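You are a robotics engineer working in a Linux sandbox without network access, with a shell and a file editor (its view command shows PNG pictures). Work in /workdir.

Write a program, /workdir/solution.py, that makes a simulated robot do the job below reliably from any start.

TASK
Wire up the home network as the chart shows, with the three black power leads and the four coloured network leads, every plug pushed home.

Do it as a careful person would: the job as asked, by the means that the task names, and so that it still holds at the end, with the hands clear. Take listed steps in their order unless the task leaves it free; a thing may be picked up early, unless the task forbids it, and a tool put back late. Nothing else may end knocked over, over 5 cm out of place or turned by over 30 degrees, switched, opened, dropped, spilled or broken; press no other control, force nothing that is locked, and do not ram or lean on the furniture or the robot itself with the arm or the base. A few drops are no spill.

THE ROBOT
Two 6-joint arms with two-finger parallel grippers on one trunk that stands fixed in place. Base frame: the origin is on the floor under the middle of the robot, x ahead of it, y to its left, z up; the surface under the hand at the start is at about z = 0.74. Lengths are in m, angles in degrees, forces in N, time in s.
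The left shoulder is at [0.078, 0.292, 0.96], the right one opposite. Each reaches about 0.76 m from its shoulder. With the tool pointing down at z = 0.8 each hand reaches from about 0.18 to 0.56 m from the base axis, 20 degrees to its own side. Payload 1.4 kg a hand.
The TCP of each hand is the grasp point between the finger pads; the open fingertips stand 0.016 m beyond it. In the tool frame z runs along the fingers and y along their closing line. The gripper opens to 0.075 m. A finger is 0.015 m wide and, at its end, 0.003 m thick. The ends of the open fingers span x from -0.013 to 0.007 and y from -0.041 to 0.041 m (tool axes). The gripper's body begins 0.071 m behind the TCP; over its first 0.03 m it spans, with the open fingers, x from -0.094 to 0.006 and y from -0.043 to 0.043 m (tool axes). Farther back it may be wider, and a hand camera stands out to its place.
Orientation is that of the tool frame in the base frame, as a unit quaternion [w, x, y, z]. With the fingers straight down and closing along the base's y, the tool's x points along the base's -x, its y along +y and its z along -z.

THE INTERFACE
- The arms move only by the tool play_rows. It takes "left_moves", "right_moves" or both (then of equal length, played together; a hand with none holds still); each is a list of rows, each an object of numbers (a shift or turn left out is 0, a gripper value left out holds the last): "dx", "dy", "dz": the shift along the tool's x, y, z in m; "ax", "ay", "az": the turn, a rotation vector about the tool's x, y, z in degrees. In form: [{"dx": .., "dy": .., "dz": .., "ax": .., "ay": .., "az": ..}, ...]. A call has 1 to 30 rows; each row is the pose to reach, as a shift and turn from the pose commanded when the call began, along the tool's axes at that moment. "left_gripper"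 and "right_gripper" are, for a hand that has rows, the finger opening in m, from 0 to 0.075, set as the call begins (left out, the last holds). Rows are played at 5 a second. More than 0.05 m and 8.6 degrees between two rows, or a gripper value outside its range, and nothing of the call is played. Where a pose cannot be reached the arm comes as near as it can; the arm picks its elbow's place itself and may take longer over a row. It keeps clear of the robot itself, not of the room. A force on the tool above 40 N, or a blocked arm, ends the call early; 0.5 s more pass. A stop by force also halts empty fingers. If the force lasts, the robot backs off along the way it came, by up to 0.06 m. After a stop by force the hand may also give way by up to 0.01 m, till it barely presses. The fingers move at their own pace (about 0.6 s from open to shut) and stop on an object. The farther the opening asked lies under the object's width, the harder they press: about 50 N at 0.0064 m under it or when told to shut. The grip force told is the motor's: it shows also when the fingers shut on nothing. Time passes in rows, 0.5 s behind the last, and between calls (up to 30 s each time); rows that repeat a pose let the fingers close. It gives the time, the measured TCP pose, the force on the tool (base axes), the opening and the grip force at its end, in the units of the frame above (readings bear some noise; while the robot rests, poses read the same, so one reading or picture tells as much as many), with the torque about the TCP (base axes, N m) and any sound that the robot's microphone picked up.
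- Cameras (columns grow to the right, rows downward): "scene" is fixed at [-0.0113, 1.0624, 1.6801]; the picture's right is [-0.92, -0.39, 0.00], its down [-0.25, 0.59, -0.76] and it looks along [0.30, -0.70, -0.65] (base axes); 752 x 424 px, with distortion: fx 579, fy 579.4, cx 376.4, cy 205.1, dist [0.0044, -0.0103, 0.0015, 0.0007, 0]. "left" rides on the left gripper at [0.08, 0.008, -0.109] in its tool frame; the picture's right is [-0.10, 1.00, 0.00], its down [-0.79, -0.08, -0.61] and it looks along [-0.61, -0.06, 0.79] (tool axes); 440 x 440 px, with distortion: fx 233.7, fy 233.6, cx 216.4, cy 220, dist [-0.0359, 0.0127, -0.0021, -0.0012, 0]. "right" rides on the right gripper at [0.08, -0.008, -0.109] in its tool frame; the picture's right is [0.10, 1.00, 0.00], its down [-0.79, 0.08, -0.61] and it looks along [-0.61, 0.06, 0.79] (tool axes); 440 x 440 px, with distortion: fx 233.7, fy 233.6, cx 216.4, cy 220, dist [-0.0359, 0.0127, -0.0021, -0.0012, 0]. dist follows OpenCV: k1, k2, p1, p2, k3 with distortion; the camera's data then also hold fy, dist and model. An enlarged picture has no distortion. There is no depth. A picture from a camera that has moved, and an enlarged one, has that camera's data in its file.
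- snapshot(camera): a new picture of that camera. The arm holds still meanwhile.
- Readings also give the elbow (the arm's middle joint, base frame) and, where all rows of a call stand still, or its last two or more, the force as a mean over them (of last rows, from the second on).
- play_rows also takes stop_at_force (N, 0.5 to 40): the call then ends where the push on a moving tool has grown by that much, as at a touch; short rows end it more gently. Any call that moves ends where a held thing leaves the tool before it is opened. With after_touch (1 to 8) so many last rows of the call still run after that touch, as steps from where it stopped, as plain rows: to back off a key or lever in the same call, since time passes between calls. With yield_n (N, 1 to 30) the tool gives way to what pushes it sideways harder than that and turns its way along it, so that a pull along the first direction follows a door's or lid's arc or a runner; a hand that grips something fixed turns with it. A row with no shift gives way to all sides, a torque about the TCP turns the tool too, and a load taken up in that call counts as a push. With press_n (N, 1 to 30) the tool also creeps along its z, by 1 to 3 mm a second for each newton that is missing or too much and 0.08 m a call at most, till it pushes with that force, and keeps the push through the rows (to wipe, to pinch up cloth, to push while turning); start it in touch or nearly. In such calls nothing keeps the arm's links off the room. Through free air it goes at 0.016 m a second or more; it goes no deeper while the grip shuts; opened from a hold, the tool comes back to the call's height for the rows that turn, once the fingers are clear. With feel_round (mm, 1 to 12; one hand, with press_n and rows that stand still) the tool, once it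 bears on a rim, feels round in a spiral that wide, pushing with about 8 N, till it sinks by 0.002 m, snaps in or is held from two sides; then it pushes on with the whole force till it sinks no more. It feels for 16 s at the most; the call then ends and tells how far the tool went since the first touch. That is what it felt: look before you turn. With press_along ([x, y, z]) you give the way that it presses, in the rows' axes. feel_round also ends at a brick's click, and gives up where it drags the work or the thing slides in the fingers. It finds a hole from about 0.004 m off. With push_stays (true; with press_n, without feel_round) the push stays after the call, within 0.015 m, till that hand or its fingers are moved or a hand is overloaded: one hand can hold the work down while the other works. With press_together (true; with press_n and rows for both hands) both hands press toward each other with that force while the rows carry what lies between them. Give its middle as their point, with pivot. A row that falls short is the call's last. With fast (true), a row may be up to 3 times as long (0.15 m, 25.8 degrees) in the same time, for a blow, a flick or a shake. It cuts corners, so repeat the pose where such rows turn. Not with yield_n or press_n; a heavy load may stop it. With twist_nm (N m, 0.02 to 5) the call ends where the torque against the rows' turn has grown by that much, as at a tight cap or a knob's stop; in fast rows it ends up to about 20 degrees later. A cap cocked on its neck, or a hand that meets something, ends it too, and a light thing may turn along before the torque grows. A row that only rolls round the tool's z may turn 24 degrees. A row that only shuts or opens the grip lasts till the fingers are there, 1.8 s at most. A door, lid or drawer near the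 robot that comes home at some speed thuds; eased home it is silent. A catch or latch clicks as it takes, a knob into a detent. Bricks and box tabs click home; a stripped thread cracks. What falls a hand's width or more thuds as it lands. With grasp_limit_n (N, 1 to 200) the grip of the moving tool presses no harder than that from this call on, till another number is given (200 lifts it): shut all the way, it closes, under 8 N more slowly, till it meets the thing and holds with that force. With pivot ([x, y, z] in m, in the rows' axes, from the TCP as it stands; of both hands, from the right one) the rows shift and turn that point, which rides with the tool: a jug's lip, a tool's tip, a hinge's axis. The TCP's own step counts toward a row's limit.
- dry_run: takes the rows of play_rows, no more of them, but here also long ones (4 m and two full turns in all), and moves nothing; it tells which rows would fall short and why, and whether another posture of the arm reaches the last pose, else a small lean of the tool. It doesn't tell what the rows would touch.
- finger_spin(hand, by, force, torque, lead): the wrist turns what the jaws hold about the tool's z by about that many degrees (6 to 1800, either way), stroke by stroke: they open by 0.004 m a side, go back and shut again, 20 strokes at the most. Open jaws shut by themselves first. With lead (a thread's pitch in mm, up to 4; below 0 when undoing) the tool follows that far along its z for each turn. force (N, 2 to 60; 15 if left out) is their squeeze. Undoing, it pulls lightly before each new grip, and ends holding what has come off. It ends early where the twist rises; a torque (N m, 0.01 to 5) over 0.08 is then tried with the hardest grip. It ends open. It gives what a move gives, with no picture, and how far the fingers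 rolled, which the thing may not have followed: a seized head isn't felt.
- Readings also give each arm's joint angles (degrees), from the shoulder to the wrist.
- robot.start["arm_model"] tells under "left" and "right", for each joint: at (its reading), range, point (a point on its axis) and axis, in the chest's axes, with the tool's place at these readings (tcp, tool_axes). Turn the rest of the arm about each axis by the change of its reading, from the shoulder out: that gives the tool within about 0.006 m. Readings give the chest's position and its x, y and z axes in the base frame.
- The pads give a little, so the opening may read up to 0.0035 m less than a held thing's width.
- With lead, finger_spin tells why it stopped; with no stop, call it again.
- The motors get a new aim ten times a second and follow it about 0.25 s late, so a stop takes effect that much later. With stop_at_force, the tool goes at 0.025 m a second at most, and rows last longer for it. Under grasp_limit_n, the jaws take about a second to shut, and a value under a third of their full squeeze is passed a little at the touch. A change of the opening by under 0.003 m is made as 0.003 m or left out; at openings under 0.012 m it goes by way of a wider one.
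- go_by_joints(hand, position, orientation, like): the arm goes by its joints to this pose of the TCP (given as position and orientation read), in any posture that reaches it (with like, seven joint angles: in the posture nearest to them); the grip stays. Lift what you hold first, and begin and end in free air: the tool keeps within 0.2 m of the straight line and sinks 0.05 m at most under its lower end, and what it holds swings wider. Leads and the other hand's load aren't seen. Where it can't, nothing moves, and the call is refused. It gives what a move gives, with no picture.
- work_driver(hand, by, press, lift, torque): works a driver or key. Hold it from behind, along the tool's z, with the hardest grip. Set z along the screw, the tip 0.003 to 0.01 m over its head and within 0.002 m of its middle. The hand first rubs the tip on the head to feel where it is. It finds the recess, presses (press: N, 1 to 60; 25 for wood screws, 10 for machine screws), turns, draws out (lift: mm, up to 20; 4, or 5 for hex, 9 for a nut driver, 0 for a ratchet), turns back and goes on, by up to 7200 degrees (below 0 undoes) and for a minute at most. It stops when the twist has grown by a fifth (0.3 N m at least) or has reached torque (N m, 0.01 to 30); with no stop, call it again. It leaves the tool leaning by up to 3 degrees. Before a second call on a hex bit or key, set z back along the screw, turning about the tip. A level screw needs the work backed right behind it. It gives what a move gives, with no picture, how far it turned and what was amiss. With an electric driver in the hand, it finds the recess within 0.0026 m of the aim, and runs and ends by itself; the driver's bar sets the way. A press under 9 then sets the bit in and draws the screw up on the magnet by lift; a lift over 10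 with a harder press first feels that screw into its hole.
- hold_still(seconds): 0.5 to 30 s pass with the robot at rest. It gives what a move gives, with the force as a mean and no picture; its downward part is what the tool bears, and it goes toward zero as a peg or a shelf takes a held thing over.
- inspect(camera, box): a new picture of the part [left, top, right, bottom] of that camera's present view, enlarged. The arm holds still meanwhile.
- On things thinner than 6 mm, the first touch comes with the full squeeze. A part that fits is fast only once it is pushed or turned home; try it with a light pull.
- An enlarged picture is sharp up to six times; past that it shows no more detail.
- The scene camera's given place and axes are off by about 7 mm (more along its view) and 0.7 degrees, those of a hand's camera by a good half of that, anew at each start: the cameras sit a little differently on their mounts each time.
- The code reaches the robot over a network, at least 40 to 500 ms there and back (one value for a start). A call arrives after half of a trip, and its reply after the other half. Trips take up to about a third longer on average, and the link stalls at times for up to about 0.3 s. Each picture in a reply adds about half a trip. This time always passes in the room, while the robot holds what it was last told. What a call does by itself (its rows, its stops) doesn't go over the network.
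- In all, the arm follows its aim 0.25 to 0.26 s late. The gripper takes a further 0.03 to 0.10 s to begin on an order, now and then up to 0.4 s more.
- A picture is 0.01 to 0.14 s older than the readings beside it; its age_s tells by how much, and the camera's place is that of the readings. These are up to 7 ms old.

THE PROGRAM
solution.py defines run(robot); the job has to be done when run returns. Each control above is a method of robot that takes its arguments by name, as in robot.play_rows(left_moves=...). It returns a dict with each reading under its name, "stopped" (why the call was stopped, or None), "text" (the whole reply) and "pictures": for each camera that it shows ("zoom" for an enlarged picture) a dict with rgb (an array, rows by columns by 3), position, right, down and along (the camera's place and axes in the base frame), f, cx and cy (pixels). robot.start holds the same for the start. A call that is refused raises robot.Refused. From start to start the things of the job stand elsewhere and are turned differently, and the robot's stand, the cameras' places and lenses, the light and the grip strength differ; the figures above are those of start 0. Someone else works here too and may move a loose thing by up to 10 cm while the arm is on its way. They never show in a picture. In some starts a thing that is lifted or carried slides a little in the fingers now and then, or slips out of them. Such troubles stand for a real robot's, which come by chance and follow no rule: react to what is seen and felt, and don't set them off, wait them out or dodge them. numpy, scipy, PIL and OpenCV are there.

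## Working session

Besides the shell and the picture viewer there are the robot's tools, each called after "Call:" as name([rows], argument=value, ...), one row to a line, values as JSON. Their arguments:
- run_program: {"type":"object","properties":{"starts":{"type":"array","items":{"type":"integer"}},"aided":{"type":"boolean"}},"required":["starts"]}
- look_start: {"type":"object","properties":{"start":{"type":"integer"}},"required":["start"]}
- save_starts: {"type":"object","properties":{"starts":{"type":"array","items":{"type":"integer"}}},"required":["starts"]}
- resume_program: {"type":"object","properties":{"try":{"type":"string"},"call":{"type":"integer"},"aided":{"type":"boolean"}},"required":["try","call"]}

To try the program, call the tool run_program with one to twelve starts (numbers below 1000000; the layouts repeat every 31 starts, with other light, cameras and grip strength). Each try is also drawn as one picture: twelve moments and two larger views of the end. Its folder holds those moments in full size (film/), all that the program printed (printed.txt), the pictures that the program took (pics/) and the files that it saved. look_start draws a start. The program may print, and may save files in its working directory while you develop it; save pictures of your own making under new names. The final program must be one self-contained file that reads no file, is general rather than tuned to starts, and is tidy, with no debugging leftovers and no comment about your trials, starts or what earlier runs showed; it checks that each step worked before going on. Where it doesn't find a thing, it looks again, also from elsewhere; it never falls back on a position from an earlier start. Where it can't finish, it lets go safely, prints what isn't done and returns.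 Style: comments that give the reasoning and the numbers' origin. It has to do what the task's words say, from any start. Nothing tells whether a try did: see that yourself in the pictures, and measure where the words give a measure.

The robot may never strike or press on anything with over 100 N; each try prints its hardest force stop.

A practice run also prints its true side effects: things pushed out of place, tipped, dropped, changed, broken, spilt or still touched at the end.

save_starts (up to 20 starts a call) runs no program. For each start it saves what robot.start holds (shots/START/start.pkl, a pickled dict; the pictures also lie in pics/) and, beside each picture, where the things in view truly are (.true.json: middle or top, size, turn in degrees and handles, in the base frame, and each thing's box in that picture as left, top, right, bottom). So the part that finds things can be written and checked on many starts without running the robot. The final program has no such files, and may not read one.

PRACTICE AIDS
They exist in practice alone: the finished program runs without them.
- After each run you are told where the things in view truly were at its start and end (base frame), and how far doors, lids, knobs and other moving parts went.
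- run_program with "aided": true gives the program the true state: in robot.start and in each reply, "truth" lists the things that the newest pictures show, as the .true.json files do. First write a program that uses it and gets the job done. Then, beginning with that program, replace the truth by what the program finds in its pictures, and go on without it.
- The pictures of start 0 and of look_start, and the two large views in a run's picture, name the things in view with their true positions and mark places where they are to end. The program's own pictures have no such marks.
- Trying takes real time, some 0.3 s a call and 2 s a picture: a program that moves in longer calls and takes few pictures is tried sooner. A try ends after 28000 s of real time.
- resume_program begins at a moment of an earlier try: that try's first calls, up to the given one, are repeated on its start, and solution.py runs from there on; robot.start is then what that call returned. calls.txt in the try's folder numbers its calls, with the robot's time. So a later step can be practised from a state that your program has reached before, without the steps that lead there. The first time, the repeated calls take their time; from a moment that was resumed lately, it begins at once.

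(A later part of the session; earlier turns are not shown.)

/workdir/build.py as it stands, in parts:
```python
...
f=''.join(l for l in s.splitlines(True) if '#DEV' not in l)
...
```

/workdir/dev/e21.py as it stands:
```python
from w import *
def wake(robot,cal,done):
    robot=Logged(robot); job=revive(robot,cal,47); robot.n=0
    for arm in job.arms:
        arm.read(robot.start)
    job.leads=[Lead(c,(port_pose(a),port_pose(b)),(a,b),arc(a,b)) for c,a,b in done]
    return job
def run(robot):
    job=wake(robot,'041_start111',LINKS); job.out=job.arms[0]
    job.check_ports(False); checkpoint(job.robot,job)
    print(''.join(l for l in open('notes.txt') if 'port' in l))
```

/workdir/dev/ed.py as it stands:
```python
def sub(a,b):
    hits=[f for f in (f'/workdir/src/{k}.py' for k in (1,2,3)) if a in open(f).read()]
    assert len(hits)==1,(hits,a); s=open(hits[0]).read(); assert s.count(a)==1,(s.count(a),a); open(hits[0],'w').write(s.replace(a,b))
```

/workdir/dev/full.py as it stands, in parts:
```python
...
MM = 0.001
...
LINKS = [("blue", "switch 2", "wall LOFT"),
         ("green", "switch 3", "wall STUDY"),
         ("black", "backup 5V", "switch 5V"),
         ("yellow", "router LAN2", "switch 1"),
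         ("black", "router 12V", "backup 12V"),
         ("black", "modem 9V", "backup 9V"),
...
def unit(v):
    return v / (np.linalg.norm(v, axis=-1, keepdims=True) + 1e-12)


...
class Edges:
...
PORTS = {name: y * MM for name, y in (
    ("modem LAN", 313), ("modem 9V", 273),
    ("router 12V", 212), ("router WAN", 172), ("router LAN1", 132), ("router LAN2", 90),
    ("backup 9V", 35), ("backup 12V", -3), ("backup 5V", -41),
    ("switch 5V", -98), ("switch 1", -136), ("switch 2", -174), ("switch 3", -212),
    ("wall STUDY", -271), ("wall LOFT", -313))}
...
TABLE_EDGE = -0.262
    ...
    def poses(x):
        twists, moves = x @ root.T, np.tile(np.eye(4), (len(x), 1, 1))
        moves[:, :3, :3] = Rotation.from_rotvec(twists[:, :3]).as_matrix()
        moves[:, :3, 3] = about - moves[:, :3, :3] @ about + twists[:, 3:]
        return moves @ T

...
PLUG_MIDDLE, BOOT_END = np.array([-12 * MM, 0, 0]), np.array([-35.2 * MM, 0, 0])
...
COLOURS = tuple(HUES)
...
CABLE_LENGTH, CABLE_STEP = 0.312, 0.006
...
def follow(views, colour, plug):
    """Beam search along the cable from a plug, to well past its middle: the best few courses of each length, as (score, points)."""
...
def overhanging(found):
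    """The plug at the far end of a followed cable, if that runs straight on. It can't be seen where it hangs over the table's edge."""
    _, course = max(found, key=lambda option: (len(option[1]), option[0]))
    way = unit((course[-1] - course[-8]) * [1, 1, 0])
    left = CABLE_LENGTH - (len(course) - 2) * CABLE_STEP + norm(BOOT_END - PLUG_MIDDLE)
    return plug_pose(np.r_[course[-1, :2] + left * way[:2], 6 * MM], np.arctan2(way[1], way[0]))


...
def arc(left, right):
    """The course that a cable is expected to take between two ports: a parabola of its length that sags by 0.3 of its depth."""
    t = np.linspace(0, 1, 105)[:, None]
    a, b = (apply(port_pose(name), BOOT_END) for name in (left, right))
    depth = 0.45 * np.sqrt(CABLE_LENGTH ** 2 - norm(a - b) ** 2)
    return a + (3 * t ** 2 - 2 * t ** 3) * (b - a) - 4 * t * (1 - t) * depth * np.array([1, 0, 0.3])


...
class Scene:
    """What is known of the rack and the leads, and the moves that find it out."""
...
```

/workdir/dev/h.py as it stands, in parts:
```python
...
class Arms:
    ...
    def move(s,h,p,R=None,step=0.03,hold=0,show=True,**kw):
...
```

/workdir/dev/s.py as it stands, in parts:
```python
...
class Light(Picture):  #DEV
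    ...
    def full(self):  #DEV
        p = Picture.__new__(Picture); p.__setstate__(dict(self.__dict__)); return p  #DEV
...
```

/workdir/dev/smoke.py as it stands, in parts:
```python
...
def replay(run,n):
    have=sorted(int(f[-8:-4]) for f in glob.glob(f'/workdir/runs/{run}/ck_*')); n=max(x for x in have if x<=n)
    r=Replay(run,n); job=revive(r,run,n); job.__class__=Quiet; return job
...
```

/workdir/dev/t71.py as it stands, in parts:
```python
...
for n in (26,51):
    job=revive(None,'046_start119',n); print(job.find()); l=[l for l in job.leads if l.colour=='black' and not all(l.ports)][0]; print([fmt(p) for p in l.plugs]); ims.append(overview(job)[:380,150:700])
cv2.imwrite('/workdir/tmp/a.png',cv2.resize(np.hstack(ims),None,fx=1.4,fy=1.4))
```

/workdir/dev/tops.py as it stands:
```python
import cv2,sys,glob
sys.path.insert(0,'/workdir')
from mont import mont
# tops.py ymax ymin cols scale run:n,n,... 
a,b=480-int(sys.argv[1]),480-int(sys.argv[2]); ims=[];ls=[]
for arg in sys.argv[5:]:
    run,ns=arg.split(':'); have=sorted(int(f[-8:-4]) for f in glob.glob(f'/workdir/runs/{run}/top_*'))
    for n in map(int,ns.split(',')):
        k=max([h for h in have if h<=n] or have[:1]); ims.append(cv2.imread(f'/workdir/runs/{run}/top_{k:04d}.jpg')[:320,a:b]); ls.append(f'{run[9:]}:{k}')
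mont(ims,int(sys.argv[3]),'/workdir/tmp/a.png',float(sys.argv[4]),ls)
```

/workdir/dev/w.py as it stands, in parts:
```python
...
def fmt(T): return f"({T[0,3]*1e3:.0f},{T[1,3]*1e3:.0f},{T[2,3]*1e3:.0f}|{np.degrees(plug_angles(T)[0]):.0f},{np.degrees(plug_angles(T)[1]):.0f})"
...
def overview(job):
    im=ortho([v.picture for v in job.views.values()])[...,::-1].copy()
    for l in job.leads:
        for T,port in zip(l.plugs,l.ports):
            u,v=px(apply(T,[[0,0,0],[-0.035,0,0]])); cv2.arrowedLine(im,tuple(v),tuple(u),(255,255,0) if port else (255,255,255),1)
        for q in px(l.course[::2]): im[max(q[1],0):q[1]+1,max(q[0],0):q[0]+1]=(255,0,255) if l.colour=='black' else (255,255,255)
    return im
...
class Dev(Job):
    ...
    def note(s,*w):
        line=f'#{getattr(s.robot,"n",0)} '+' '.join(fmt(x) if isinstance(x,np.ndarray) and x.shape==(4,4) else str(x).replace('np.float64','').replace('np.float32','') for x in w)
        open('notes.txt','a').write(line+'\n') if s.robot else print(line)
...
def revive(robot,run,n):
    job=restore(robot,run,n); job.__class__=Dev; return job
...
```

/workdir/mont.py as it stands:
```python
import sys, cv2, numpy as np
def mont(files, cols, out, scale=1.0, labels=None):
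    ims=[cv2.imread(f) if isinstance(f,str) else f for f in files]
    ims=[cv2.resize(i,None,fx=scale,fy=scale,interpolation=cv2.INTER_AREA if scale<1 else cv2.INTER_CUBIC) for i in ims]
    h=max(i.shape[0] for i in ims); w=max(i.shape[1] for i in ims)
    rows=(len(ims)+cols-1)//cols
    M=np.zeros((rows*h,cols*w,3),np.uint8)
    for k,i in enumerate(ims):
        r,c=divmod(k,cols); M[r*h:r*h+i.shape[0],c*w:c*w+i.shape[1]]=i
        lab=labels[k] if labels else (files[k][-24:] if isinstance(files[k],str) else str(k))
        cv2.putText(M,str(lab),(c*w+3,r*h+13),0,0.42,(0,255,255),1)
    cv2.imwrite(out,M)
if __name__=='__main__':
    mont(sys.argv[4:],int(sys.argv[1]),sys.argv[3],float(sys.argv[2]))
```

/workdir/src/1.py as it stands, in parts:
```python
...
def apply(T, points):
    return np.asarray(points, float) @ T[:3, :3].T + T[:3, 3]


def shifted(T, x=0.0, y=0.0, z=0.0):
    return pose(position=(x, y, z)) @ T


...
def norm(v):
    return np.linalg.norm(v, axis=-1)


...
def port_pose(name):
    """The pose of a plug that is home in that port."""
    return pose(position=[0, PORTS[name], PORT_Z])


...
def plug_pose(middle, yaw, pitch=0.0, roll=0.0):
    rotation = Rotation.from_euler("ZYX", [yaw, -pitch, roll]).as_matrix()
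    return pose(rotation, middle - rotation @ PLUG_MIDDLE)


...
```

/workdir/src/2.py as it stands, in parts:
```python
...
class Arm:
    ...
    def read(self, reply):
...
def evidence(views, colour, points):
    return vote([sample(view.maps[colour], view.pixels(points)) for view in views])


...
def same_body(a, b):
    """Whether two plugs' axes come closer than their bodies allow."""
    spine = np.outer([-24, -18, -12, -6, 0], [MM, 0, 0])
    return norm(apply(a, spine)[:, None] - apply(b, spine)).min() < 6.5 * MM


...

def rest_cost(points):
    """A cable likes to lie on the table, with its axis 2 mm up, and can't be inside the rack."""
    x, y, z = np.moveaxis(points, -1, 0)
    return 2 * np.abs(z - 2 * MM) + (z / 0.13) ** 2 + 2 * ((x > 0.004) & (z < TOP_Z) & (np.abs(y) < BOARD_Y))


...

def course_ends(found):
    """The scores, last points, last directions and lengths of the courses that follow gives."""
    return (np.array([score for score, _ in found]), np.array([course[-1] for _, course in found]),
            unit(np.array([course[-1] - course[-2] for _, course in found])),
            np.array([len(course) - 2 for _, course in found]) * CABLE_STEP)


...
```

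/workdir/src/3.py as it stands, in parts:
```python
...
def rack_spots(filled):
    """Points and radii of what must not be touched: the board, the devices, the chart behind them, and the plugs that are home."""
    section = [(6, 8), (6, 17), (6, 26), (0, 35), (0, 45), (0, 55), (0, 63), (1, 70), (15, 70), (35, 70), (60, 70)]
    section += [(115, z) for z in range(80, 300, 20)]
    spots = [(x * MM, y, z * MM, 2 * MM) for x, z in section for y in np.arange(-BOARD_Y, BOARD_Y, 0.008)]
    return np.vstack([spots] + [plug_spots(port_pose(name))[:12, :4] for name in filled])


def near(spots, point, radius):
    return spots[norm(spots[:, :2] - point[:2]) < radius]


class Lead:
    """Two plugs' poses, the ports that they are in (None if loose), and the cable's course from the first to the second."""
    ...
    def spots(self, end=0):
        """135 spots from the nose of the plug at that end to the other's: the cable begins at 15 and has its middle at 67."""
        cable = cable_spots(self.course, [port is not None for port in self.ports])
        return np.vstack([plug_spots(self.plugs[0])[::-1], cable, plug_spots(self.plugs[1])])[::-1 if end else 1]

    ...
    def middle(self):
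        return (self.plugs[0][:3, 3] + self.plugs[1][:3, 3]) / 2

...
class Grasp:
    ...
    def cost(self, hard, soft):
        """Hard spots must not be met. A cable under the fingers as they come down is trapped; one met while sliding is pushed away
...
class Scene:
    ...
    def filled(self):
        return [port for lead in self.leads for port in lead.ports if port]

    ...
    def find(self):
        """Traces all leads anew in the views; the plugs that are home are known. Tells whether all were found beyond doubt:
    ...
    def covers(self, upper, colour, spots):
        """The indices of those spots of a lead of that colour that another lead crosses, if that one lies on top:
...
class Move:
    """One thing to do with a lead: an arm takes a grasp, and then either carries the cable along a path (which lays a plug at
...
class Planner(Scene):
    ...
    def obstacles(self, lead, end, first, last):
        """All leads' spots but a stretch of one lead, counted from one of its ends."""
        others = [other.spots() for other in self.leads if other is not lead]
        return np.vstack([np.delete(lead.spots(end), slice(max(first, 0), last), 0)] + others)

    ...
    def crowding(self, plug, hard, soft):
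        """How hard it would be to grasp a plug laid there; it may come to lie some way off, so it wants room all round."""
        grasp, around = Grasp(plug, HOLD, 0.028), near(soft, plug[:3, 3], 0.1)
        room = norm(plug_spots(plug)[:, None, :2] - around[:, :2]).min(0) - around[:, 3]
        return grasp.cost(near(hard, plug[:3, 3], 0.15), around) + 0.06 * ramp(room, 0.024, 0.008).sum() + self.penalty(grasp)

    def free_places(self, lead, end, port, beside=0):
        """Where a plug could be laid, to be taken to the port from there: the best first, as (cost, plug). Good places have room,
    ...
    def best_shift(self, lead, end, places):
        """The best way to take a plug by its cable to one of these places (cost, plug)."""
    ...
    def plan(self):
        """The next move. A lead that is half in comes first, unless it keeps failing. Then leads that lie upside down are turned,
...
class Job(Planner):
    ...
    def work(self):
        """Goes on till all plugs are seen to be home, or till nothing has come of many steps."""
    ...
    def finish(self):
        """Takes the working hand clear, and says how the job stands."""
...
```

View /workdir/tmp/a.png

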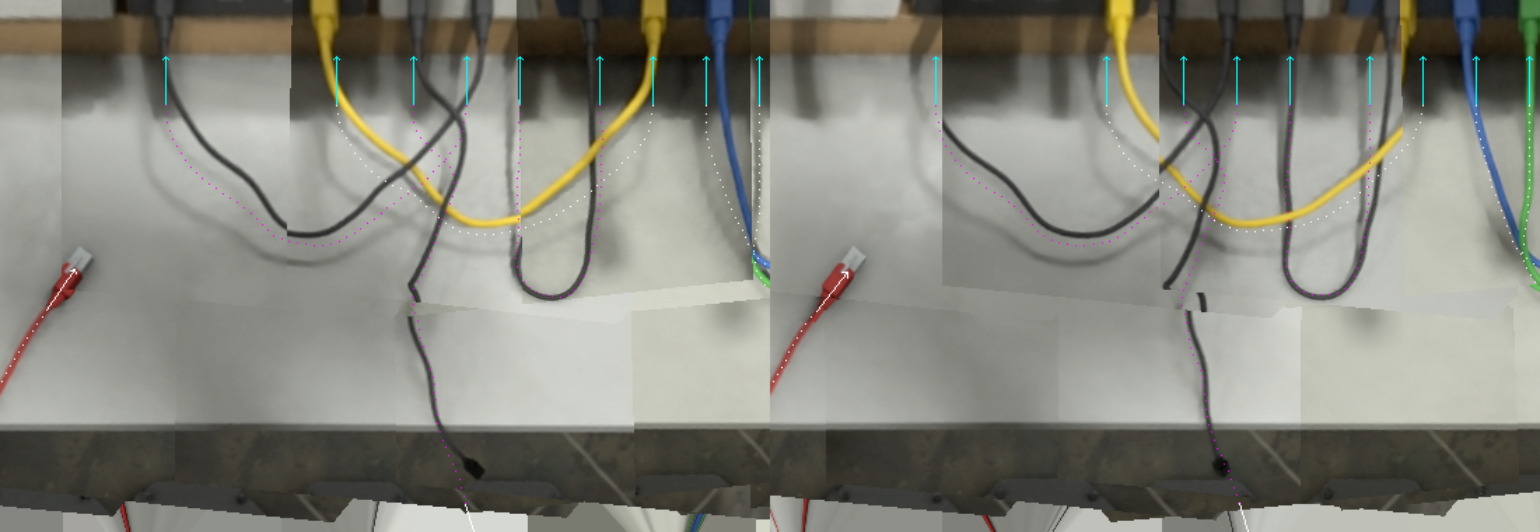

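```bash
cd /workdir; cat > /tmp/e.py <<'E'
from ed import sub
sub('''    def pinches(self, lead, end, indices, ideal):''','''    def halfway_places(self, lead, end, port):
        """Places for a plug that points away from the rack or hangs over the table's edge. The wrist can't turn it round in one move,
        so it is first laid sideways."""
        hard, soft, places = rack_spots(self.filled()), self.obstacles(lead, end, 0, -45), []
        for x, beside, yaw, side in product((-0.08, -0.12, -0.16), (0.1, 0.16, 0.22, 0.28), (1, 1.5), (-1, 1)):
            y = lead.plugs[1 - end][1, 3] + side * beside
            plug = plug_pose(np.array([x, y, 6 * MM]), side * yaw)
            places.append((min(2, self.crowding(plug, hard, soft)) + 1.5 * abs(y - PORTS[port]) + 0.3 * yaw + self.tried(plug), plug))
        return places

    def pinches(self, lead, end, indices, ideal):''')
sub('''    def carriers(self, grasp, port, arms=None):''','''    def tried(self, plug):
        """Likewise a place where a plug was laid to no avail."""
        return 0.4 * sum(norm(plug[:2, 3] - place[:2, 3]) < 0.03 for place in self.laid)

    def carriers(self, grasp, port, arms=None):''')
sub('''                    cost += 1.5 * abs(y - PORTS[port]) + 1.5 * norm(plug[:2, 3] - middle[:2])
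                    cost += 0.4 * sum(norm(plug[:2, 3] - place[:2, 3]) < 0.03 for place in self.laid)
''','''                    cost += 1.5 * abs(y - PORTS[port]) + 1.5 * norm(plug[:2, 3] - middle[:2]) + self.tried(plug)
''')
sub('''        for pinch_cost, index, frame, grasp, arm in self.pinches(lead, end, range(18, 66, 3), 18):
''','''        on_table = [index for index in range(18, 66, 3) if spots[index, 0] > TABLE_EDGE + 0.01]
        for pinch_cost, index, frame, grasp, arm in self.pinches(lead, end, on_table, 18):
''')
sub('''        anchor, best = apply(lead.plugs[1 - end], BOOT_END), Move(lead)
        roofs = [other.course for other in self.leads if all(other.ports) and self.covers(other, lead.colour, lead.spots())]
''','''        spots, anchor, best = lead.spots(end), apply(lead.plugs[1 - end], BOOT_END), Move(lead)
        roofs = [other.course for other in self.leads if all(other.ports) and self.covers(other, lead.colour, spots)]
''')
sub('''self.covers(other, lead.colour, lead.spots(end)[:24])]''','''self.covers(other, lead.colour, spots[:24])]''')
sub('''                path = [shifted(grasp.tool, *(-back * frame[:2, 0]), 0.012) for back in (0.015, 0.016 + 0.003 * max(pinned, default=0))]
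''','''                backs = 0.015, 0.015 + 0.003 * max(pinned, default=0)
                path = [shifted(grasp.tool, *(-back * frame[:2, 0]), 0.012) for back in backs]
''')
sub('''            shift = self.best_shift(lead, end, self.free_places(lead, end, port, beside))
''','''            shift = self.best_shift(lead, end, self.free_places(lead, end, port, beside))
            if move.arm is None and shift.arm is None:
                self.note("HALFWAY")  #DEV
                shift = self.best_shift(lead, end, self.halfway_places(lead, end, port))
''')
E
cd dev; python -c "exec(open('/tmp/e.py').read())"; python ../build.py; cat > t72.py <<'E'
from w import *
for n in (26,51):
    job=revive(None,'046_start119',n); print(job.find()); t=time.time(); m=job.plan(); print(time.time()-t,m.cost,fmt(m.place),[np.round(T[:3,3]*1e3) for T in [m.grasp.tool]+m.path])
E
python t72.py
```

```text
2126 lines; too long: []
unused ['run']
True
#0 PLAN black modem 9V None inf (-353,-11,6|-165,-0) other (0,35,45|0,-0)
#0 shift 1.32 left [-243.   19.   23.] 0.59 [-185.   67.   18.]
1.0486571788787842 1.3153923500343963 (-79,117,6|25,-0) [array([-243.,   19.,   23.]), array([-228.,   20.,   35.]), array([-228.,   20.,   35.]), array([-228.,   20.,   43.]), array([-185.,   67.,   49.]), array([-185.,   67.,   38.]), array([-185.,   67.,   18.])]
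True
#0 PLAN black modem 9V None inf (-353,-14,6|-164,-0) other (0,35,45|0,-0)
#0 shift 1.33 left [-235.   21.   29.] 0.61 [-177.   91.   18.]
1.0674316883087158 1.3267806870483887 (-59,133,6|20,-0) [array([-235.,   21.,   29.]), array([-220.,   23.,   41.]), array([-220.,   23.,   41.]), array([-220.,   23.,   49.]), array([-177.,   91.,   55.]), array([-177.,   91.,   38.]), array([-177.,   91.,   18.])]
```

```bash
cd /workdir; cat > dev/e24.py <<'E'
from e21 import *
import w
def run(robot):
    w.LIMIT=500
    job=wake(robot,'041_start119',LINKS[:5]); job.out=job.arms[0]; job.upright=set(COLOURS)
    job.leads.append(Lead('black',(port_pose('backup 9V'),shifted(port_pose('modem 9V'),-0.1)),('backup 9V',None),arc('backup 9V','modem 9V')))
    try: job.work()
    except Exception: job.note(traceback.format_exc())
    job.finish()
E
echo 'import sys; sys.path.insert(0,"/workdir/dev"); from e24 import run' > solution.py
```

```text
(no output)
```

Call:
resume_program(try="040_start119", call=840)

```text
start 119: the program ran to its end; ended at 2005 s after 374 calls; force stops 0; side effects: none; picture: runs/047_start119/film.png
truly, at the start (base frame, m): network lead middle [0.25, 0.21, 0.743]; network plug middle [0.353, 0.242, 0.746], turned -88.0 degrees; network plug middle [0.356, 0.188, 0.746], turned -88.0 degrees; power lead middle [0.344, 0.246, 0.746]; power plug middle [0.446, 0.254, 0.746], turned -117.0 degrees; power plug middle [0.421, 0.206, 0.746], turned -117.0 degrees; power lead middle [0.315, 0.117, 0.743]; power plug middle [0.41, 0.166, 0.746], turned -77.0 degrees; power plug middle [0.422, 0.113, 0.746], turned -77.0 degrees; network lead middle [0.328, 0.008, 0.743]; network plug middle [0.433, 0.034, 0.746], turned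 -90.0 degrees; network plug middle [0.433, -0.02, 0.746], turned -90.0 degrees; power lead middle [0.308, -0.081, 0.743]; power plug middle [0.411, -0.05, 0.746], turned -88.0 degrees; power plug middle [0.413, -0.104, 0.746], turned -88.0 degrees; network lead middle [0.315, -0.158, 0.743]
truly, at the end (base frame, m): network lead middle [0.398, 0.272, 0.772]; network plug middle [0.497, 0.342, 0.785], turned -90.0 degrees; power lead middle [0.435, 0.187, 0.778]; power plug middle [0.495, 0.064, 0.785], turned -91.0 degrees; power lead middle [0.41, 0.132, 0.769]; power plug middle [0.495, 0.026, 0.785], turned -91.0 degrees; network lead middle [0.412, 0.005, 0.773]; network plug middle [0.496, 0.119, 0.785], turned -89.0 degrees; network plug middle [0.496, -0.107, 0.785], turned -91.0 degrees; power lead middle [0.395, -0.039, 0.764]; power plug middle [0.495, -0.012, 0.785], turned -90.0 degrees; power plug middle [0.495, -0.069, 0.785], turned -90.0 degrees; network lead middle [0.399, -0.213, 0.767]; network plug middle [0.496, -0.145, 0.785], turned -90.0 degrees; network plug middle [0.496, -0.284, 0.785], turned -90.0 degrees; network lead middle [0.394, -0.211, 0.769]
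Looking afresh: a black plug isn't where it was seen
All seven leads are plugged in as the chart shows.
```

```bash
cd /workdir/dev; rm -f ../tmp/a.png; R=$(ls ../runs | tail -1); python brief.py $R | cut -c1-170;  python tops.py 420 -100 3 1.0 $R:$(ls ../runs/$R | grep top_ | head -6 | sed 's/top_0*//; s/.jpg//' | paste -sd,)
```

```text
25 black modem 9V N inf (-351,-14,6|-164,-0) shift 1.25 left -234 22 29 054 -177 91 18 g2.2 laid
 (find [(0.94)] 0.02)
 (find [(0.92)] 0.07) !76 a black plug isn't where it was seen
 (find [(1.0)] 0.0)
 (find [(1.01)] 0.05)
127 black modem 9V l 8.22 (-181,95,6|11,1) shift 0.58 left -232 82 18 011 -85 230 18 g1.9 laid
153 black modem 9V N inf (-147,203,8|-174,0) shift 0.44 left -108 207 19 014 -129 183 19 g1.9 laid
178 black modem 9V l 0.0 (-99,210,7|52,1) g10.8 HOME
226 red modem LAN l 0.0 (-117,394,7|-6,-0) o(-155,276,7|-39,-2) g12.7 HOME
295 red router WAN l 0.0 (-103,207,7|-58,0) g12.7 HOME
```

View /workdir/tmp/a.png

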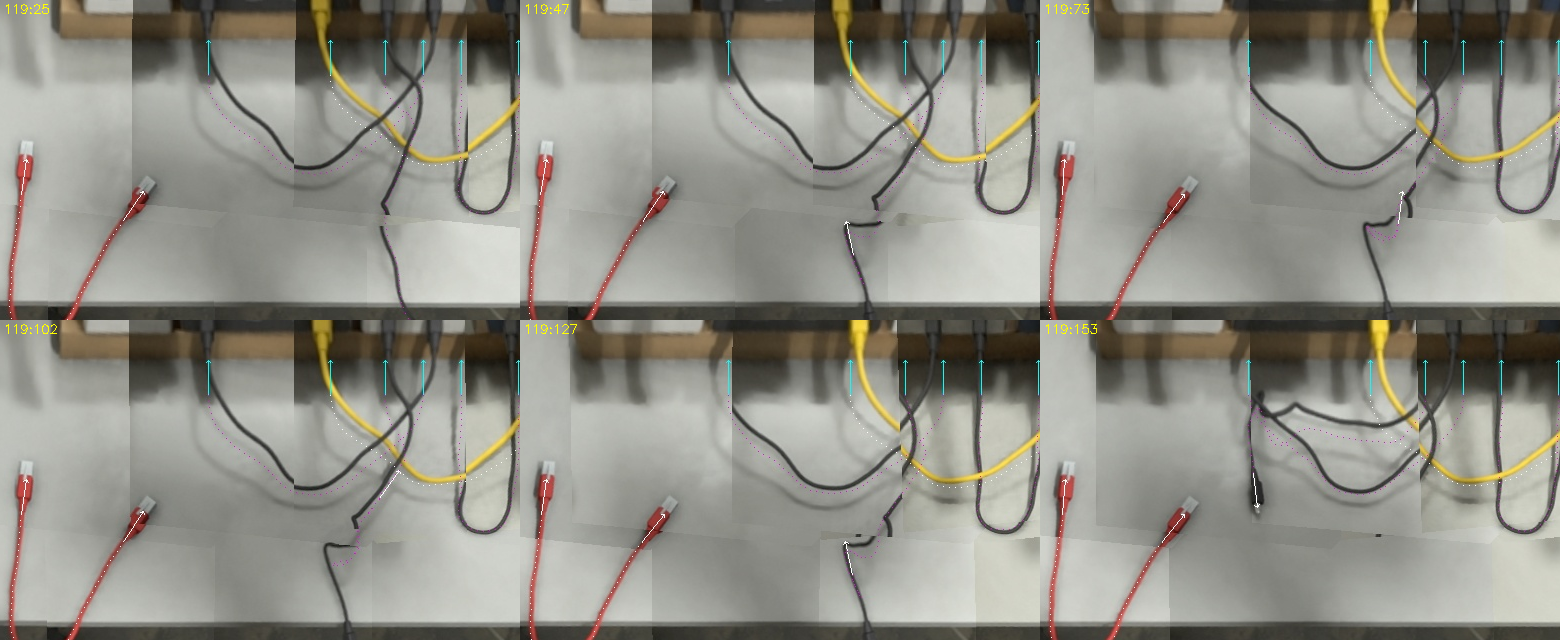

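```bash
cd /workdir; nproc; free -g | head -2; df -h . | tail -1; cat > /tmp/e.py <<'E'
from ed import sub
sub('''def overhanging(found):
    """The plug at the far end of a followed cable, if that runs straight on. It can't be seen where it hangs over the table's edge."""
    _, course = max(found, key=lambda option: (len(option[1]), option[0]))
    way = unit((course[-1] - course[-8]) * [1, 1, 0])
    left = CABLE_LENGTH - (len(course) - 2) * CABLE_STEP + norm(BOOT_END - PLUG_MIDDLE)
    return plug_pose(np.r_[course[-1, :2] + left * way[:2], 6 * MM], np.arctan2(way[1], way[0]))
''','''def overhanging(views, colour, plug):
    """The far plug of a cable that can be followed from this one to the table's edge, or None. Past the edge it isn't seen,
    so the cable is taken to run straight on."""
    over = [option for option in follow(views, colour, plug, 58) if option[1][-1, 0] < TABLE_EDGE]
    if not over:
        return None
    _, course = max(over, key=lambda option: option[0])
    way = unit((course[-1] - course[-5]) * [1, 1, 0])
    left = CABLE_LENGTH - (len(course) - 2) * CABLE_STEP + norm(BOOT_END - PLUG_MIDDLE)
    return plug_pose(np.r_[course[-1, :2] + left * way[:2], 6 * MM], np.arctan2(way[1], way[0]))
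''')
sub('''def follow(views, colour, plug):''','''def follow(views, colour, plug, steps=36):''')
sub('''    for count in range(1, 37):''','''    for count in range(1, steps + 1):''')
sub('''                guesses = [overhanging(follow(views, colour, plug)) for _, plug in plugs]
                plugs += [(0.2, plug) for plug in guesses if plug[0, 3] < TABLE_EDGE]
''','''                plugs += [(0.0, far) for far in [overhanging(views, colour, plug) for _, plug in plugs] if far is not None]
''')
sub('''            if course is not None:
                leads.append((score + (likeness[a] + likeness[b]) / 2, a, b, course))
''','''            if course is not None:
                leads.append((score + (likeness[a] + likeness[b]) / 2 - doubled(course, poses[a], poses[b]), a, b, course))
''')
sub('''def find_leads(views''','''def doubled(course, first, second):
    """The share of a traced lead that runs within itself, beyond what a crossing gives: one stretch of cable has been taken twice."""
    spine = np.outer(np.arange(0, -35, -3), [MM, 0, 0])
    points = np.vstack([apply(first, spine), course, apply(second, spine[::-1])])
    return max(0, np.triu(norm(points[:, None] - points) < 3.5 * MM, 8).any(1).sum() - 4) * 2 / len(course)


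def find_leads(views''')
E
cd dev; python -c "exec(open('/tmp/e.py').read())"; python ../build.py; cat > t71.py <<'E'
from w import *
import full
ims=[]
old=full.find_leads
def spy(views,colour,count,plugs,seated):
    r=old(views,colour,count,plugs,seated)
    if colour=='black': print('   ',[(round(s,2),fmt(p)) for s,p in plugs][:6],[round(f[0],2) for f in r[0]],round(r[1],2))
    return r
full.find_leads=spy
for run,n in [('046',26),('046',51)]+[('047',k) for k in (47,73,102,127,153)]:
    fs=sorted(int(f[-8:-4]) for f in glob.glob(f'/workdir/runs/{run}_start119/ck_*')); n=min(fs,key=lambda k:abs(k-n))
    job=revive(None,run+'_start119',n); print(n,job.find()); l=[l for l in job.leads if l.colour=='black' and not all(l.ports)][0]; print([fmt(p) for p in l.plugs]); ims.append(overview(job)[:380,230:620])
cv2.imwrite('/workdir/tmp/a.png',np.vstack([np.hstack(ims[:4]),np.hstack(ims[4:]+[0*ims[0]])]))
E
rm -f ../tmp/a.png; python t71.py 2>&1 | sed 's/np.float[0-9]*//g'
```

```text
2
               total        used        free      shared  buff/cache   available
Mem:               3           0           3           0           0           3
/dev/vda        252G   18G   64G  23% /
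2136 lines; too long: []
unused ['run']
    [(1.0, '(0,35,45|0,-0)'), (0.0, '(-348,9,6|-174,-0)'), ((0.34), '(-31,561,14|169,-1)'), ((0.3), '(-86,538,31|-147,9)'), ((0.28), '(-59,555,26|32,-13)'), ((0.28), '(-29,-159,25|-179,33)')] [(0.97)] 1.01
#0 find black [(0.97)] 1.01
26 True
['(0,35,45|0,-0)', '(-348,9,6|-174,-0)']
    [(1.0, '(0,35,45|0,-0)'), (0.0, '(-348,17,6|-179,-0)')] [(0.97)] 0.97
#0 find black [(0.97)] 0.97
51 True
['(0,35,45|0,-0)', '(-348,17,6|-179,-0)']
    [(1.0, '(0,35,45|0,-0)'), ((0.35), '(-181,94,7|11,1)'), ((0.33), '(-28,559,15|169,-0)'), ((0.31), '(-116,24,25|-37,0)'), ((0.29), '(-76,548,20|-146,7)'), ((0.29), '(-38,-330,38|-161,38)')] [(0.84)] 0.4
#0 find black [(0.84)] 0.4
47 True
['(0,35,45|0,-0)', '(-181,94,7|11,1)']
    [(1.0, '(0,35,45|0,-0)'), ((0.35), '(-181,94,7|11,1)'), ((0.33), '(-28,559,15|169,-0)'), ((0.31), '(-116,24,25|-37,0)'), ((0.29), '(-76,548,20|-146,7)'), ((0.29), '(-38,-330,38|-161,38)')] [(0.84)] 0.4
#0 find black [(0.84)] 0.4
47 True
['(0,35,45|0,-0)', '(-181,94,7|11,1)']
    [(1.0, '(0,35,45|0,-0)'), ((0.38), '(-181,94,6|8,0)'), ((0.32), '(-34,555,20|172,4)'), ((0.32), '(-110,21,20|-35,-6)'), ((0.31), '(-247,80,6|-164,-2)'), ((0.31), '(-38,-331,32|-164,34)')] [(0.92)] 0.04
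#0 find black [(0.92)] 0.04
102 False
['(0,35,45|0,-0)', '(-247,80,6|-164,-2)']
    [(1.0, '(0,35,45|0,-0)'), ((0.38), '(-181,94,6|8,0)'), ((0.32), '(-34,555,20|172,4)'), ((0.32), '(-110,21,20|-35,-6)'), ((0.31), '(-247,80,6|-164,-2)'), ((0.31), '(-38,-331,32|-164,34)')] [(0.92)] 0.04
#0 find black [(0.92)] 0.04
102 False
['(0,35,45|0,-0)', '(-247,80,6|-164,-2)']
    [(1.0, '(0,35,45|0,-0)'), ((0.78), '(-147,203,8|-174,0)'), ((0.65), '(-115,205,7|-0,-1)'), ((0.37), '(-79,213,8|10,-0)'), ((0.32), '(-34,203,6|-14,-3)'), ((0.32), '(-98,215,8|173,2)')] [(1.3)] 0.36
153 True
['(0,35,45|0,-0)', '(-147,203,8|-174,0)']
```

View /workdir/tmp/a.png

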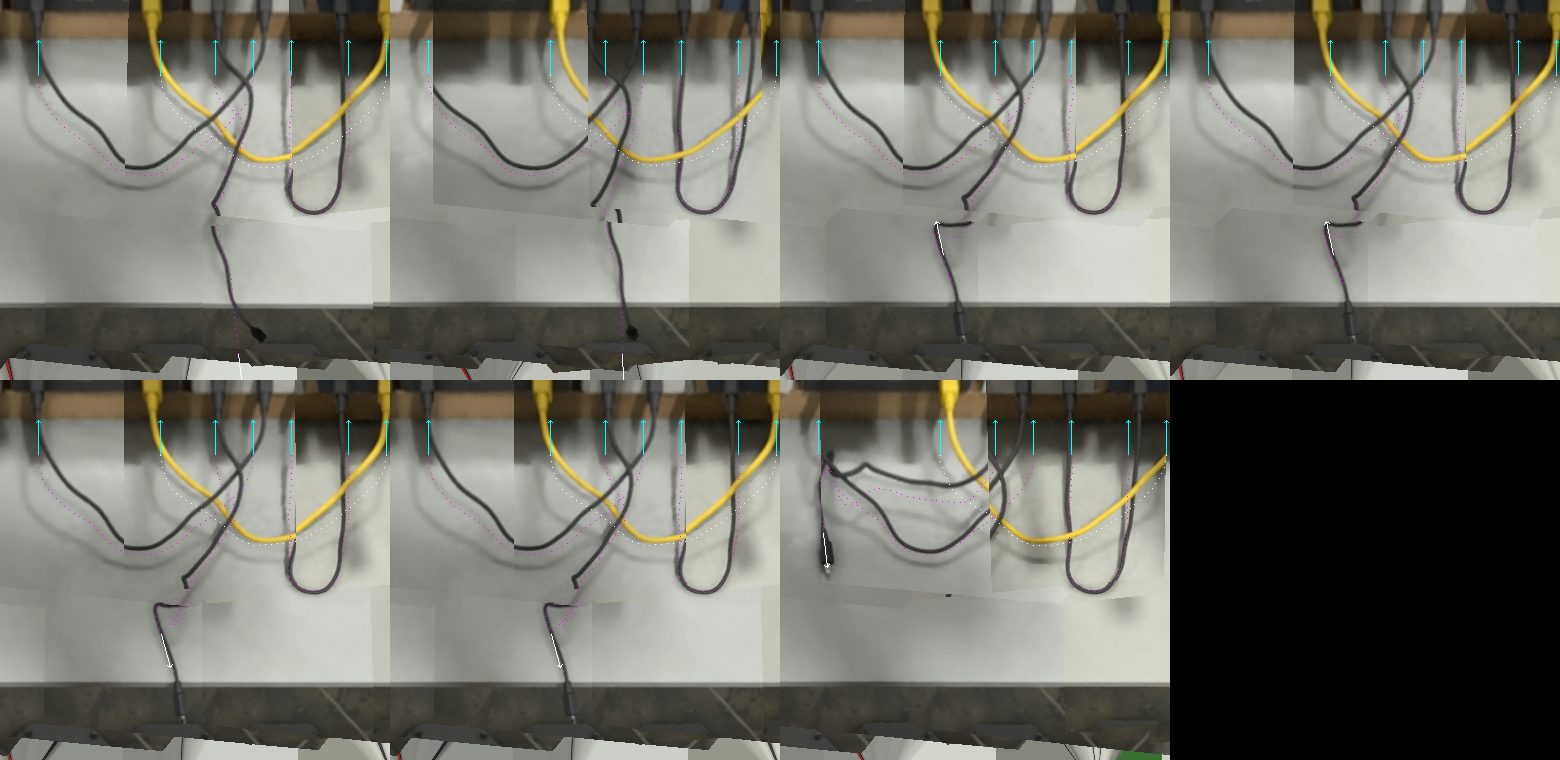

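```bash
cd /workdir; python - <<'E'
import re
p='/workdir/src/2.py'; s=open(p).read()
a=s.index('def overhanging('); b=s.index('def course_ends(')
s=s[:a]+s[b:]
s=s.replace('def follow(views, colour, plug, steps=36):','def follow(views, colour, plug):').replace('range(1, steps + 1):','range(1, 37):')
s=s.replace('''def rest_cost(points):''','''def overhanging(views, colour):
    """Guesses at plugs that hang over the table's edge, where they aren't seen: a row of them wherever a cable crosses it."""
    y = np.arange(-0.5, 0.5, 0.002)
    rim = evidence(views, colour, np.stack(np.meshgrid(TABLE_EDGE + MM * np.array([6, 9, 12]), y, 3 * MM), -1)).mean((1, 2))
    crossings = [y[k] for k in range(4, len(y) - 4) if rim[k] > 0 and rim[k - 4:k + 5].argmax() == 4]
    return [plug_pose(np.array([TABLE_EDGE - out, at, 6 * MM]), np.pi) for at in crossings for out in (0.01, 0.04, 0.07, 0.1)]


def rest_cost(points):''')
open(p,'w').write(s)
E
cat > /tmp/e.py <<'E'
from ed import sub
sub('''                plugs += [(0.0, far) for far in [overhanging(views, colour, plug) for _, plug in plugs] if far is not None]
''','')
sub('''                found, margin = find_leads(views, colour, count, plugs, len(ports))
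''','''                found, margin = find_leads(views, colour, count, plugs, len(ports))
                if not found or min(lead[0] for lead in found) < 1.05:
                    plugs += [(0.4, plug) for plug in overhanging(views, colour)]
                    found, margin = find_leads(views, colour, count, plugs, len(ports))
''')
E
cd dev; python -c "exec(open('/tmp/e.py').read())"; python ../build.py; sed -i 's/for s,p in plugs\]\[:6\]/for s,p in plugs][-5:]/; s/(47,73,102,127,153)/(47,102)/; s/np.vstack(\[np.hstack(ims\[:4\]).*$/np.hstack(ims))/' t71.py; rm -f ../tmp/a.png; time python t71.py 2>&1 | sed 's/np.float[0-9]*//g'
```

```text
2134 lines; too long: []
unused ['run']
    [((0.28), '(-29,-159,25|-179,33)'), ((0.27), '(-56,535,43|173,0)'), ((0.27), '(-74,540,41|18,-5)'), ((0.27), '(0,552,25|4,11)'), ((0.25), '(-31,-216,11|154,10)')] [(-0.04)] 0.33
    [((0.25), '(-31,-216,11|154,10)'), (0.4, '(-284,20,6|180,-0)'), (0.4, '(-314,20,6|180,-0)'), (0.4, '(-344,20,6|180,-0)'), (0.4, '(-374,20,6|180,-0)')] [(1.15)] 0.27
#0 find black [(1.15)] 0.27
26 True
['(0,35,45|0,-0)', '(-344,20,6|180,-0)']
    [(1.0, '(0,35,45|0,-0)')] [] 0
    [(1.0, '(0,35,45|0,-0)'), (0.4, '(-284,20,6|180,-0)'), (0.4, '(-314,20,6|180,-0)'), (0.4, '(-344,20,6|180,-0)'), (0.4, '(-374,20,6|180,-0)')] [(1.13)] 0.28
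#0 find black [(1.13)] 0.28
51 True
['(0,35,45|0,-0)', '(-344,20,6|180,-0)']
    [((0.29), '(-38,-330,38|-161,38)'), ((0.27), '(-57,533,44|-178,11)'), ((0.27), '(-233,84,8|-163,4)'), ((0.26), '(1,553,25|4,10)'), ((0.26), '(-35,-217,11|159,10)')] [(0.84)] 0.4
    [((0.26), '(-35,-217,11|159,10)'), (0.4, '(-284,76,6|180,-0)'), (0.4, '(-314,76,6|180,-0)'), (0.4, '(-344,76,6|180,-0)'), (0.4, '(-374,76,6|180,-0)')] [(1.16)] 0.17
#0 find black [(1.16)] 0.17
47 True
['(0,35,45|0,-0)', '(-284,76,6|180,-0)']
    [((0.28), '(-219,84,6|15,1)'), ((0.28), '(-84,542,27|-147,7)'), ((0.27), '(-29,-160,24|-178,39)'), ((0.26), '(-62,531,48|178,7)'), ((0.26), '(1,552,18|1,-2)')] [(0.92)] 0.04
    [((0.26), '(1,552,18|1,-2)'), (0.4, '(-284,76,6|180,-0)'), (0.4, '(-314,76,6|180,-0)'), (0.4, '(-344,76,6|180,-0)'), (0.4, '(-374,76,6|180,-0)')] [(1.18)] 0.16
#0 find black [(1.18)] 0.16
102 True
['(0,35,45|0,-0)', '(-284,76,6|180,-0)']
real	0m31.185s
user	0m29.657s
sys	0m0.442s
```

View /workdir/tmp/a.png

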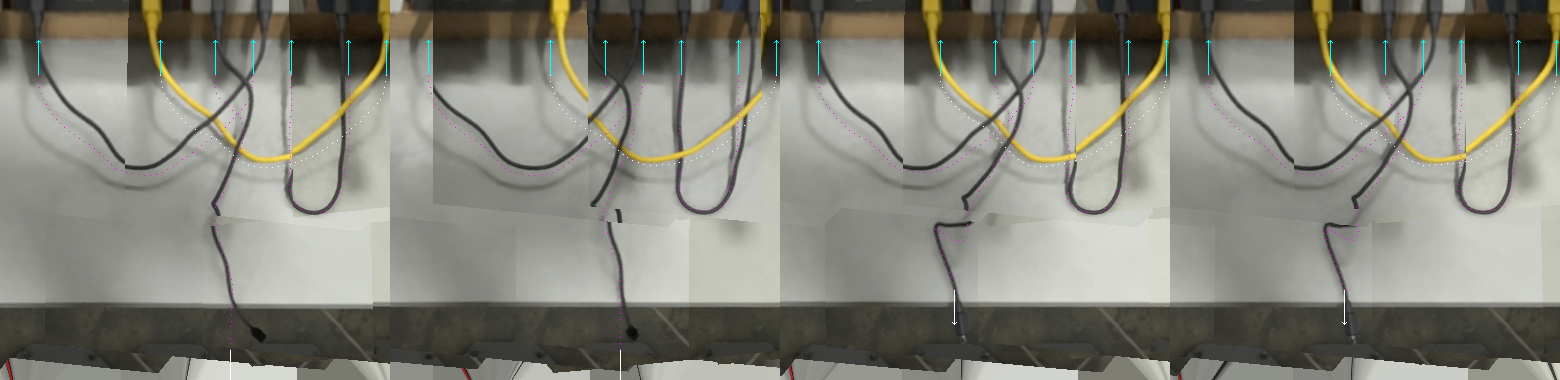

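```bash
cd /workdir; cat > /tmp/e.py <<'E'
from ed import sub
sub('''plugs += [(0.4, plug) for plug in overhanging(views, colour)]''','''plugs += [(0.3, plug) for plug in overhanging(views, colour)]''')
sub('''        """Places for a plug that points away from the rack or hangs over the table's edge. The wrist can't turn it round in one move,
        so it is first laid sideways."""
        hard, soft, places = rack_spots(self.filled()), self.obstacles(lead, end, 0, -45), []
        for x, beside, yaw, side in product((-0.08, -0.12, -0.16), (0.1, 0.16, 0.22, 0.28), (1, 1.5), (-1, 1)):
            y = lead.plugs[1 - end][1, 3] + side * beside
            plug = plug_pose(np.array([x, y, 6 * MM]), side * yaw)
            places.append((min(2, self.crowding(plug, hard, soft)) + 1.5 * abs(y - PORTS[port]) + 0.3 * yaw + self.tried(plug), plug))
''','''        """Places for a plug that hangs over the table's edge, or that the wrist can't turn to face the rack in one move:
        it is first drawn in and laid sideways."""
        hard, soft, places = rack_spots(self.filled()), self.obstacles(lead, end, 0, -45), []
        for x, beside, side in product((-0.08, -0.12, -0.16), (0.1, 0.16, 0.22, 0.28), (-1, 1)):
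            y = lead.plugs[1 - end][1, 3] + side * beside
            plug = plug_pose(np.array([x, y, 6 * MM]), 1.4 * side)
            places.append((min(2, self.crowding(plug, hard, soft)) + 1.5 * abs(y - PORTS[port]) - 3 * x + self.tried(plug), plug))
''')
sub('''            if move.arm is None and shift.arm is None:
''','''            if move.arm is None and shift.arm is None or lead.plugs[end][0, 3] < TABLE_EDGE:
''')
E
cd dev; python -c "exec(open('/tmp/e.py').read())"; python ../build.py; cat ../bak040src/{1,2,3}.py > oldfull.py; cat > t72.py <<'E'
from w import *
for r,n in (('046',26),('047',47)):
    job=revive(None,r+'_start119',n); print(job.find()); t=time.time(); m=job.plan(); print(time.time()-t,m.cost,fmt(m.place),[np.round(T[:3,3]*1e3) for T in [m.grasp.tool]+m.path])
E
python t72.py
cat > t73.py <<'E'
# regression of find(): old against new on stored checkpoints
from w import *
import full, oldfull, sys, copy
cv2.setNumThreads(1)
scores={}
for mod in (full,oldfull):
    mod.COLOURS=('black',)
    def spy(*a,f=mod.find_leads,mod=mod):
        r=f(*a); scores[mod]=([round(float(x[0]),2) for x in r[0]],round(float(r[1]),2)); return r
    mod.find_leads=spy
for run in sys.argv[1:]:
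    for f in sorted(glob.glob(f'/workdir/runs/{run}/ck_*')):
        n=int(f[-8:-4]); job=revive(None,run,n); job.note=lambda *a:None
        if sum(l.colour=='black' and all(l.ports) for l in job.leads)==3: continue
        before=copy.deepcopy(job.leads); s1=job.find(); new=job.leads; job.leads=before; s0=oldfull.Scene.find(job); old=job.leads
        A,B=([p for l in L for p in l.plugs] for L in (new,old))
        same=len(A)==len(B) and all(any(norm(a[:3,3]-b[:3,3])<0.004 and a[:3,0]@b[:3,0]>0.98 for b in B) for a in A)
        print(run,n,'same' if same and s0==s1 else 'DIFF',s0,s1,scores[oldfull],scores[full],*([] if same else [[fmt(p) for p in B],[fmt(p) for p in A]]),flush=True)
E
(OMP_NUM_THREADS=1 OPENBLAS_NUM_THREADS=1 python t73.py 039_start88 039_start63 039_start71 039_start77 039_start80 039_start81 038_start68 > ../tmp/r1.txt 2>&1 &) ; (OMP_NUM_THREADS=1 OPENBLAS_NUM_THREADS=1 python t73.py 039_start99 039_start82 039_start85 039_start87 039_start89 039_start91 038_start86 > ../tmp/r2.txt 2>&1 &); sleep 540; wc -l ../tmp/r?.txt; grep -h DIFF ../tmp/r?.txt | cut -c1-400
```

```text
2134 lines; too long: []
unused ['run']
#0 find black [(1.1)] 0.27
True
#0 PLAN black modem 9V None inf (-344,20,6|180,-0) other (0,35,45|0,-0)
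#0 HALFWAY
#0 shift 1.17 left [-221.   25.   34.] 0.48 [-181.   14.   18.]
1.4396770000457764 1.1704268228699843 (-158,147,6|80,-0) [array([-221.,   25.,   34.]), array([-207.,   29.,   46.]), array([-207.,   29.,   46.]), array([-207.,   29.,   54.]), array([-181.,   14.,   60.]), array([-181.,   14.,   38.]), array([-181.,   14.,   18.])]
#0 find black [(1.11)] 0.17
True
#0 PLAN black modem 9V None inf (-284,76,6|180,-0) other (0,35,45|0,-0)
#0 HALFWAY
#0 shift 0.7 left [-198.   94.   18.] 0.26 [-133.  178.   18.]
1.8755178451538086 0.7002400793008262 (-118,267,6|80,-0) [array([-198.,   94.,   18.]), array([-184.,   98.,   30.]), array([-184.,   98.,   30.]), array([-184.,   98.,   64.]), array([-133.,  178.,   67.]), array([-133.,  178.,   38.]), array([-133.,  178.,   18.])]
   82 ../tmp/r1.txt
   84 ../tmp/r2.txt
  166 total
039_start88 134 DIFF True True ([1.57, 1.59, 0.78], 3.94) ([1.57, 1.0, 0.95], 3.52) ['(-86,-78,6|2,-0)', '(-84,-132,6|3,0)', '(-75,87,6|12,-0)', '(-89,139,6|13,0)', '(-77,248,6|-51,-0)', '(-112,295,9|125,-9)'] ['(-86,-78,6|2,-0)', '(-84,-132,6|3,0)', '(-75,87,6|12,-0)', '(-344,92,6|180,-0)', '(-89,139,6|13,0)', '(-344,70,6|180,-0)']
039_start88 173 DIFF False True ([1.57, 1.33, 0.49], 3.4) ([1.57, 1.33, 0.79], 3.69) ['(-87,-78,6|3,0)', '(-84,-132,6|3,0)', '(-91,188,6|20,1)', '(-75,130,6|15,1)', '(-110,295,8|125,-8)', '(-147,105,6|-157,-0)'] ['(-87,-78,6|3,0)', '(-84,-132,6|3,0)', '(-91,188,6|20,1)', '(-75,130,6|15,1)', '(-284,-128,6|180,-0)', '(-284,-88,6|180,-0)']
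039_start88 733 DIFF True True ([1.57, 1.19], 0.26) ([1.57, 1.04], 0.12) ['(0,-41,45|0,-0)', '(0,-98,45|0,-0)', '(0,212,45|0,-0)', '(-70,127,6|-28,0)', '(-83,252,6|-51,-14)', '(-96,282,10|-41,2)'] ['(0,-41,45|0,-0)', '(0,-98,45|0,-0)', '(0,212,45|0,-0)', '(-70,127,6|-28,0)', '(-83,252,6|-51,-14)', '(-148,341,15|-20,-11)']
039_start88 785 DIFF True True ([1.05], 1.05) ([1.06], 1.06) ['(0,-41,45|0,-0)', '(0,-98,45|0,-0)', '(0,212,45|0,-0)', '(0,-3,45|0,-0)', '(-83,252,6|-53,-10)', '(-146,340,16|-21,-8)'] ['(0,-41,45|0,-0)', '(0,-98,45|0,-0)', '(0,212,45|0,-0)', '(0,-3,45|0,-0)', '(-83,252,6|-53,-10)', '(-145,342,6|-19,-17)']
039_start88 822 DIFF True True ([1.04], 1.04) ([1.07], 1.07) ['(0,-41,45|0,-0)', '(0,-98,45|0,-0)', '(0,212,45|0,-0)', '(0,-3,45|0,-0)', '(-83,253,6|-51,-15)', '(-152,343,6|-25,-21)'] ['(0,-41,45|0,-0)', '(0,-98,45|0,-0)', '(0,212,45|0,-0)', '(0,-3,45|0,-0)', '(-83,253,6|-51,-15)', '(-148,343,6|-21,-17)']
039_start63 689 DIFF False True ([1.37, 1.47], 0.03) ([1.37, 1.47], 0.15)
039_start63 744 DIFF False True ([1.43, 1.57], 0.09) ([1.43, 1.57], 0.16)
```

```bash
cd /workdir; pkill -f t73.py; python - <<'E'
p='/workdir/src/2.py'; s=open(p).read()
a=s.index('def doubled('); b=s.index('def find_leads(')
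s=s[:a]+s[b:]
s=s.replace(' - doubled(course, poses[a], poses[b]), a, b, course))',', a, b, course))')
open(p,'w').write(s)
E
cat > /tmp/e.py <<'E'
from ed import sub
sub('''def find_leads(views, colour, count, plugs, seated):
    """The likeliest count leads between the plugs (likeness, pose), as (score, index, index, course). The first few plugs are
    seated, each of another lead. Also the margin over the best choice that gives one of these another partner."""''',
'''def find_leads(views, colour, count, plugs, seated, guessed=0):
    """The likeliest count leads between the plugs (likeness, pose), as (score, index, index, course). The first few plugs are
    seated, each of another lead; the last few are only guesses at their partners.
    Also gives the margin over the best choice in which a seated plug has another partner."""''')
sub('''        if b >= seated and not same_body(poses[a], poses[b]):''','''        if b >= seated and (a < seated or b < len(poses) - guessed) and not same_body(poses[a], poses[b]):''')
sub('''                if not found or min(lead[0] for lead in found) < 1.05:
                    plugs += [(0.3, plug) for plug in overhanging(views, colour)]
                    found, margin = find_leads(views, colour, count, plugs, len(ports))
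''','''                if ports and min((lead[0] for lead in found[:len(ports)]), default=0) < 1.1:
                    guesses = [(0.4, plug) for plug in overhanging(views, colour)]
                    plugs += guesses
                    found, margin = find_leads(views, colour, count, plugs, len(ports), len(guesses))
''')
sub(''' + 1.5 * abs(y - PORTS[port]) - 3 * x + self.tried(plug), plug))''',''' + 1.5 * abs(y - PORTS[port]) + self.tried(plug), plug))''')
sub('''                cost = pinch_cost + place_cost + 0.3 * down.cost(near(hard, goal, 0.2), near(soft, goal, 0.12))
''','''                cost = pinch_cost + place_cost + 0.3 * down.cost(near(hard, goal, 0.2), near(soft, goal, 0.12))
                cost += 15 * max(0, TABLE_EDGE + 0.03 - spots[0, 0] - norm(goal - source))  # what would still hang over the edge
''')
E
cd dev; python -c "exec(open('/tmp/e.py').read())"; python ../build.py; python t72.py
```

```text
2130 lines; too long: []
unused ['run']
#0 find black [(1.15)] 0.25
True
#0 PLAN black modem 9V None inf (-344,20,6|180,-0) other (0,35,45|0,-0)
#0 HALFWAY
#0 shift 0.83 left [-229.   22.   32.] 0.58 [-139.  143.   18.]
1.6338169574737549 0.827783747887572 (-118,267,6|80,-0) [array([-229.,   22.,   32.]), array([-215.,   26.,   44.]), array([-215.,   26.,   44.]), array([-215.,   26.,   66.]), array([-139.,  143.,   72.]), array([-139.,  143.,   38.]), array([-139.,  143.,   18.])]
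#0 find black [(1.16)] 0.17
True
#0 PLAN black modem 9V None inf (-284,76,6|180,-0) other (0,35,45|0,-0)
#0 HALFWAY
#0 shift 0.34 left [-198.   94.   18.] 0.26 [-133.  178.   18.]
2.06854510307312 0.3402400793008262 (-118,267,6|80,-0) [array([-198.,   94.,   18.]), array([-184.,   98.,   30.]), array([-184.,   98.,   30.]), array([-184.,   98.,   64.]), array([-133.,  178.,   67.]), array([-133.,  178.,   38.]), array([-133.,  178.,   18.])]
```

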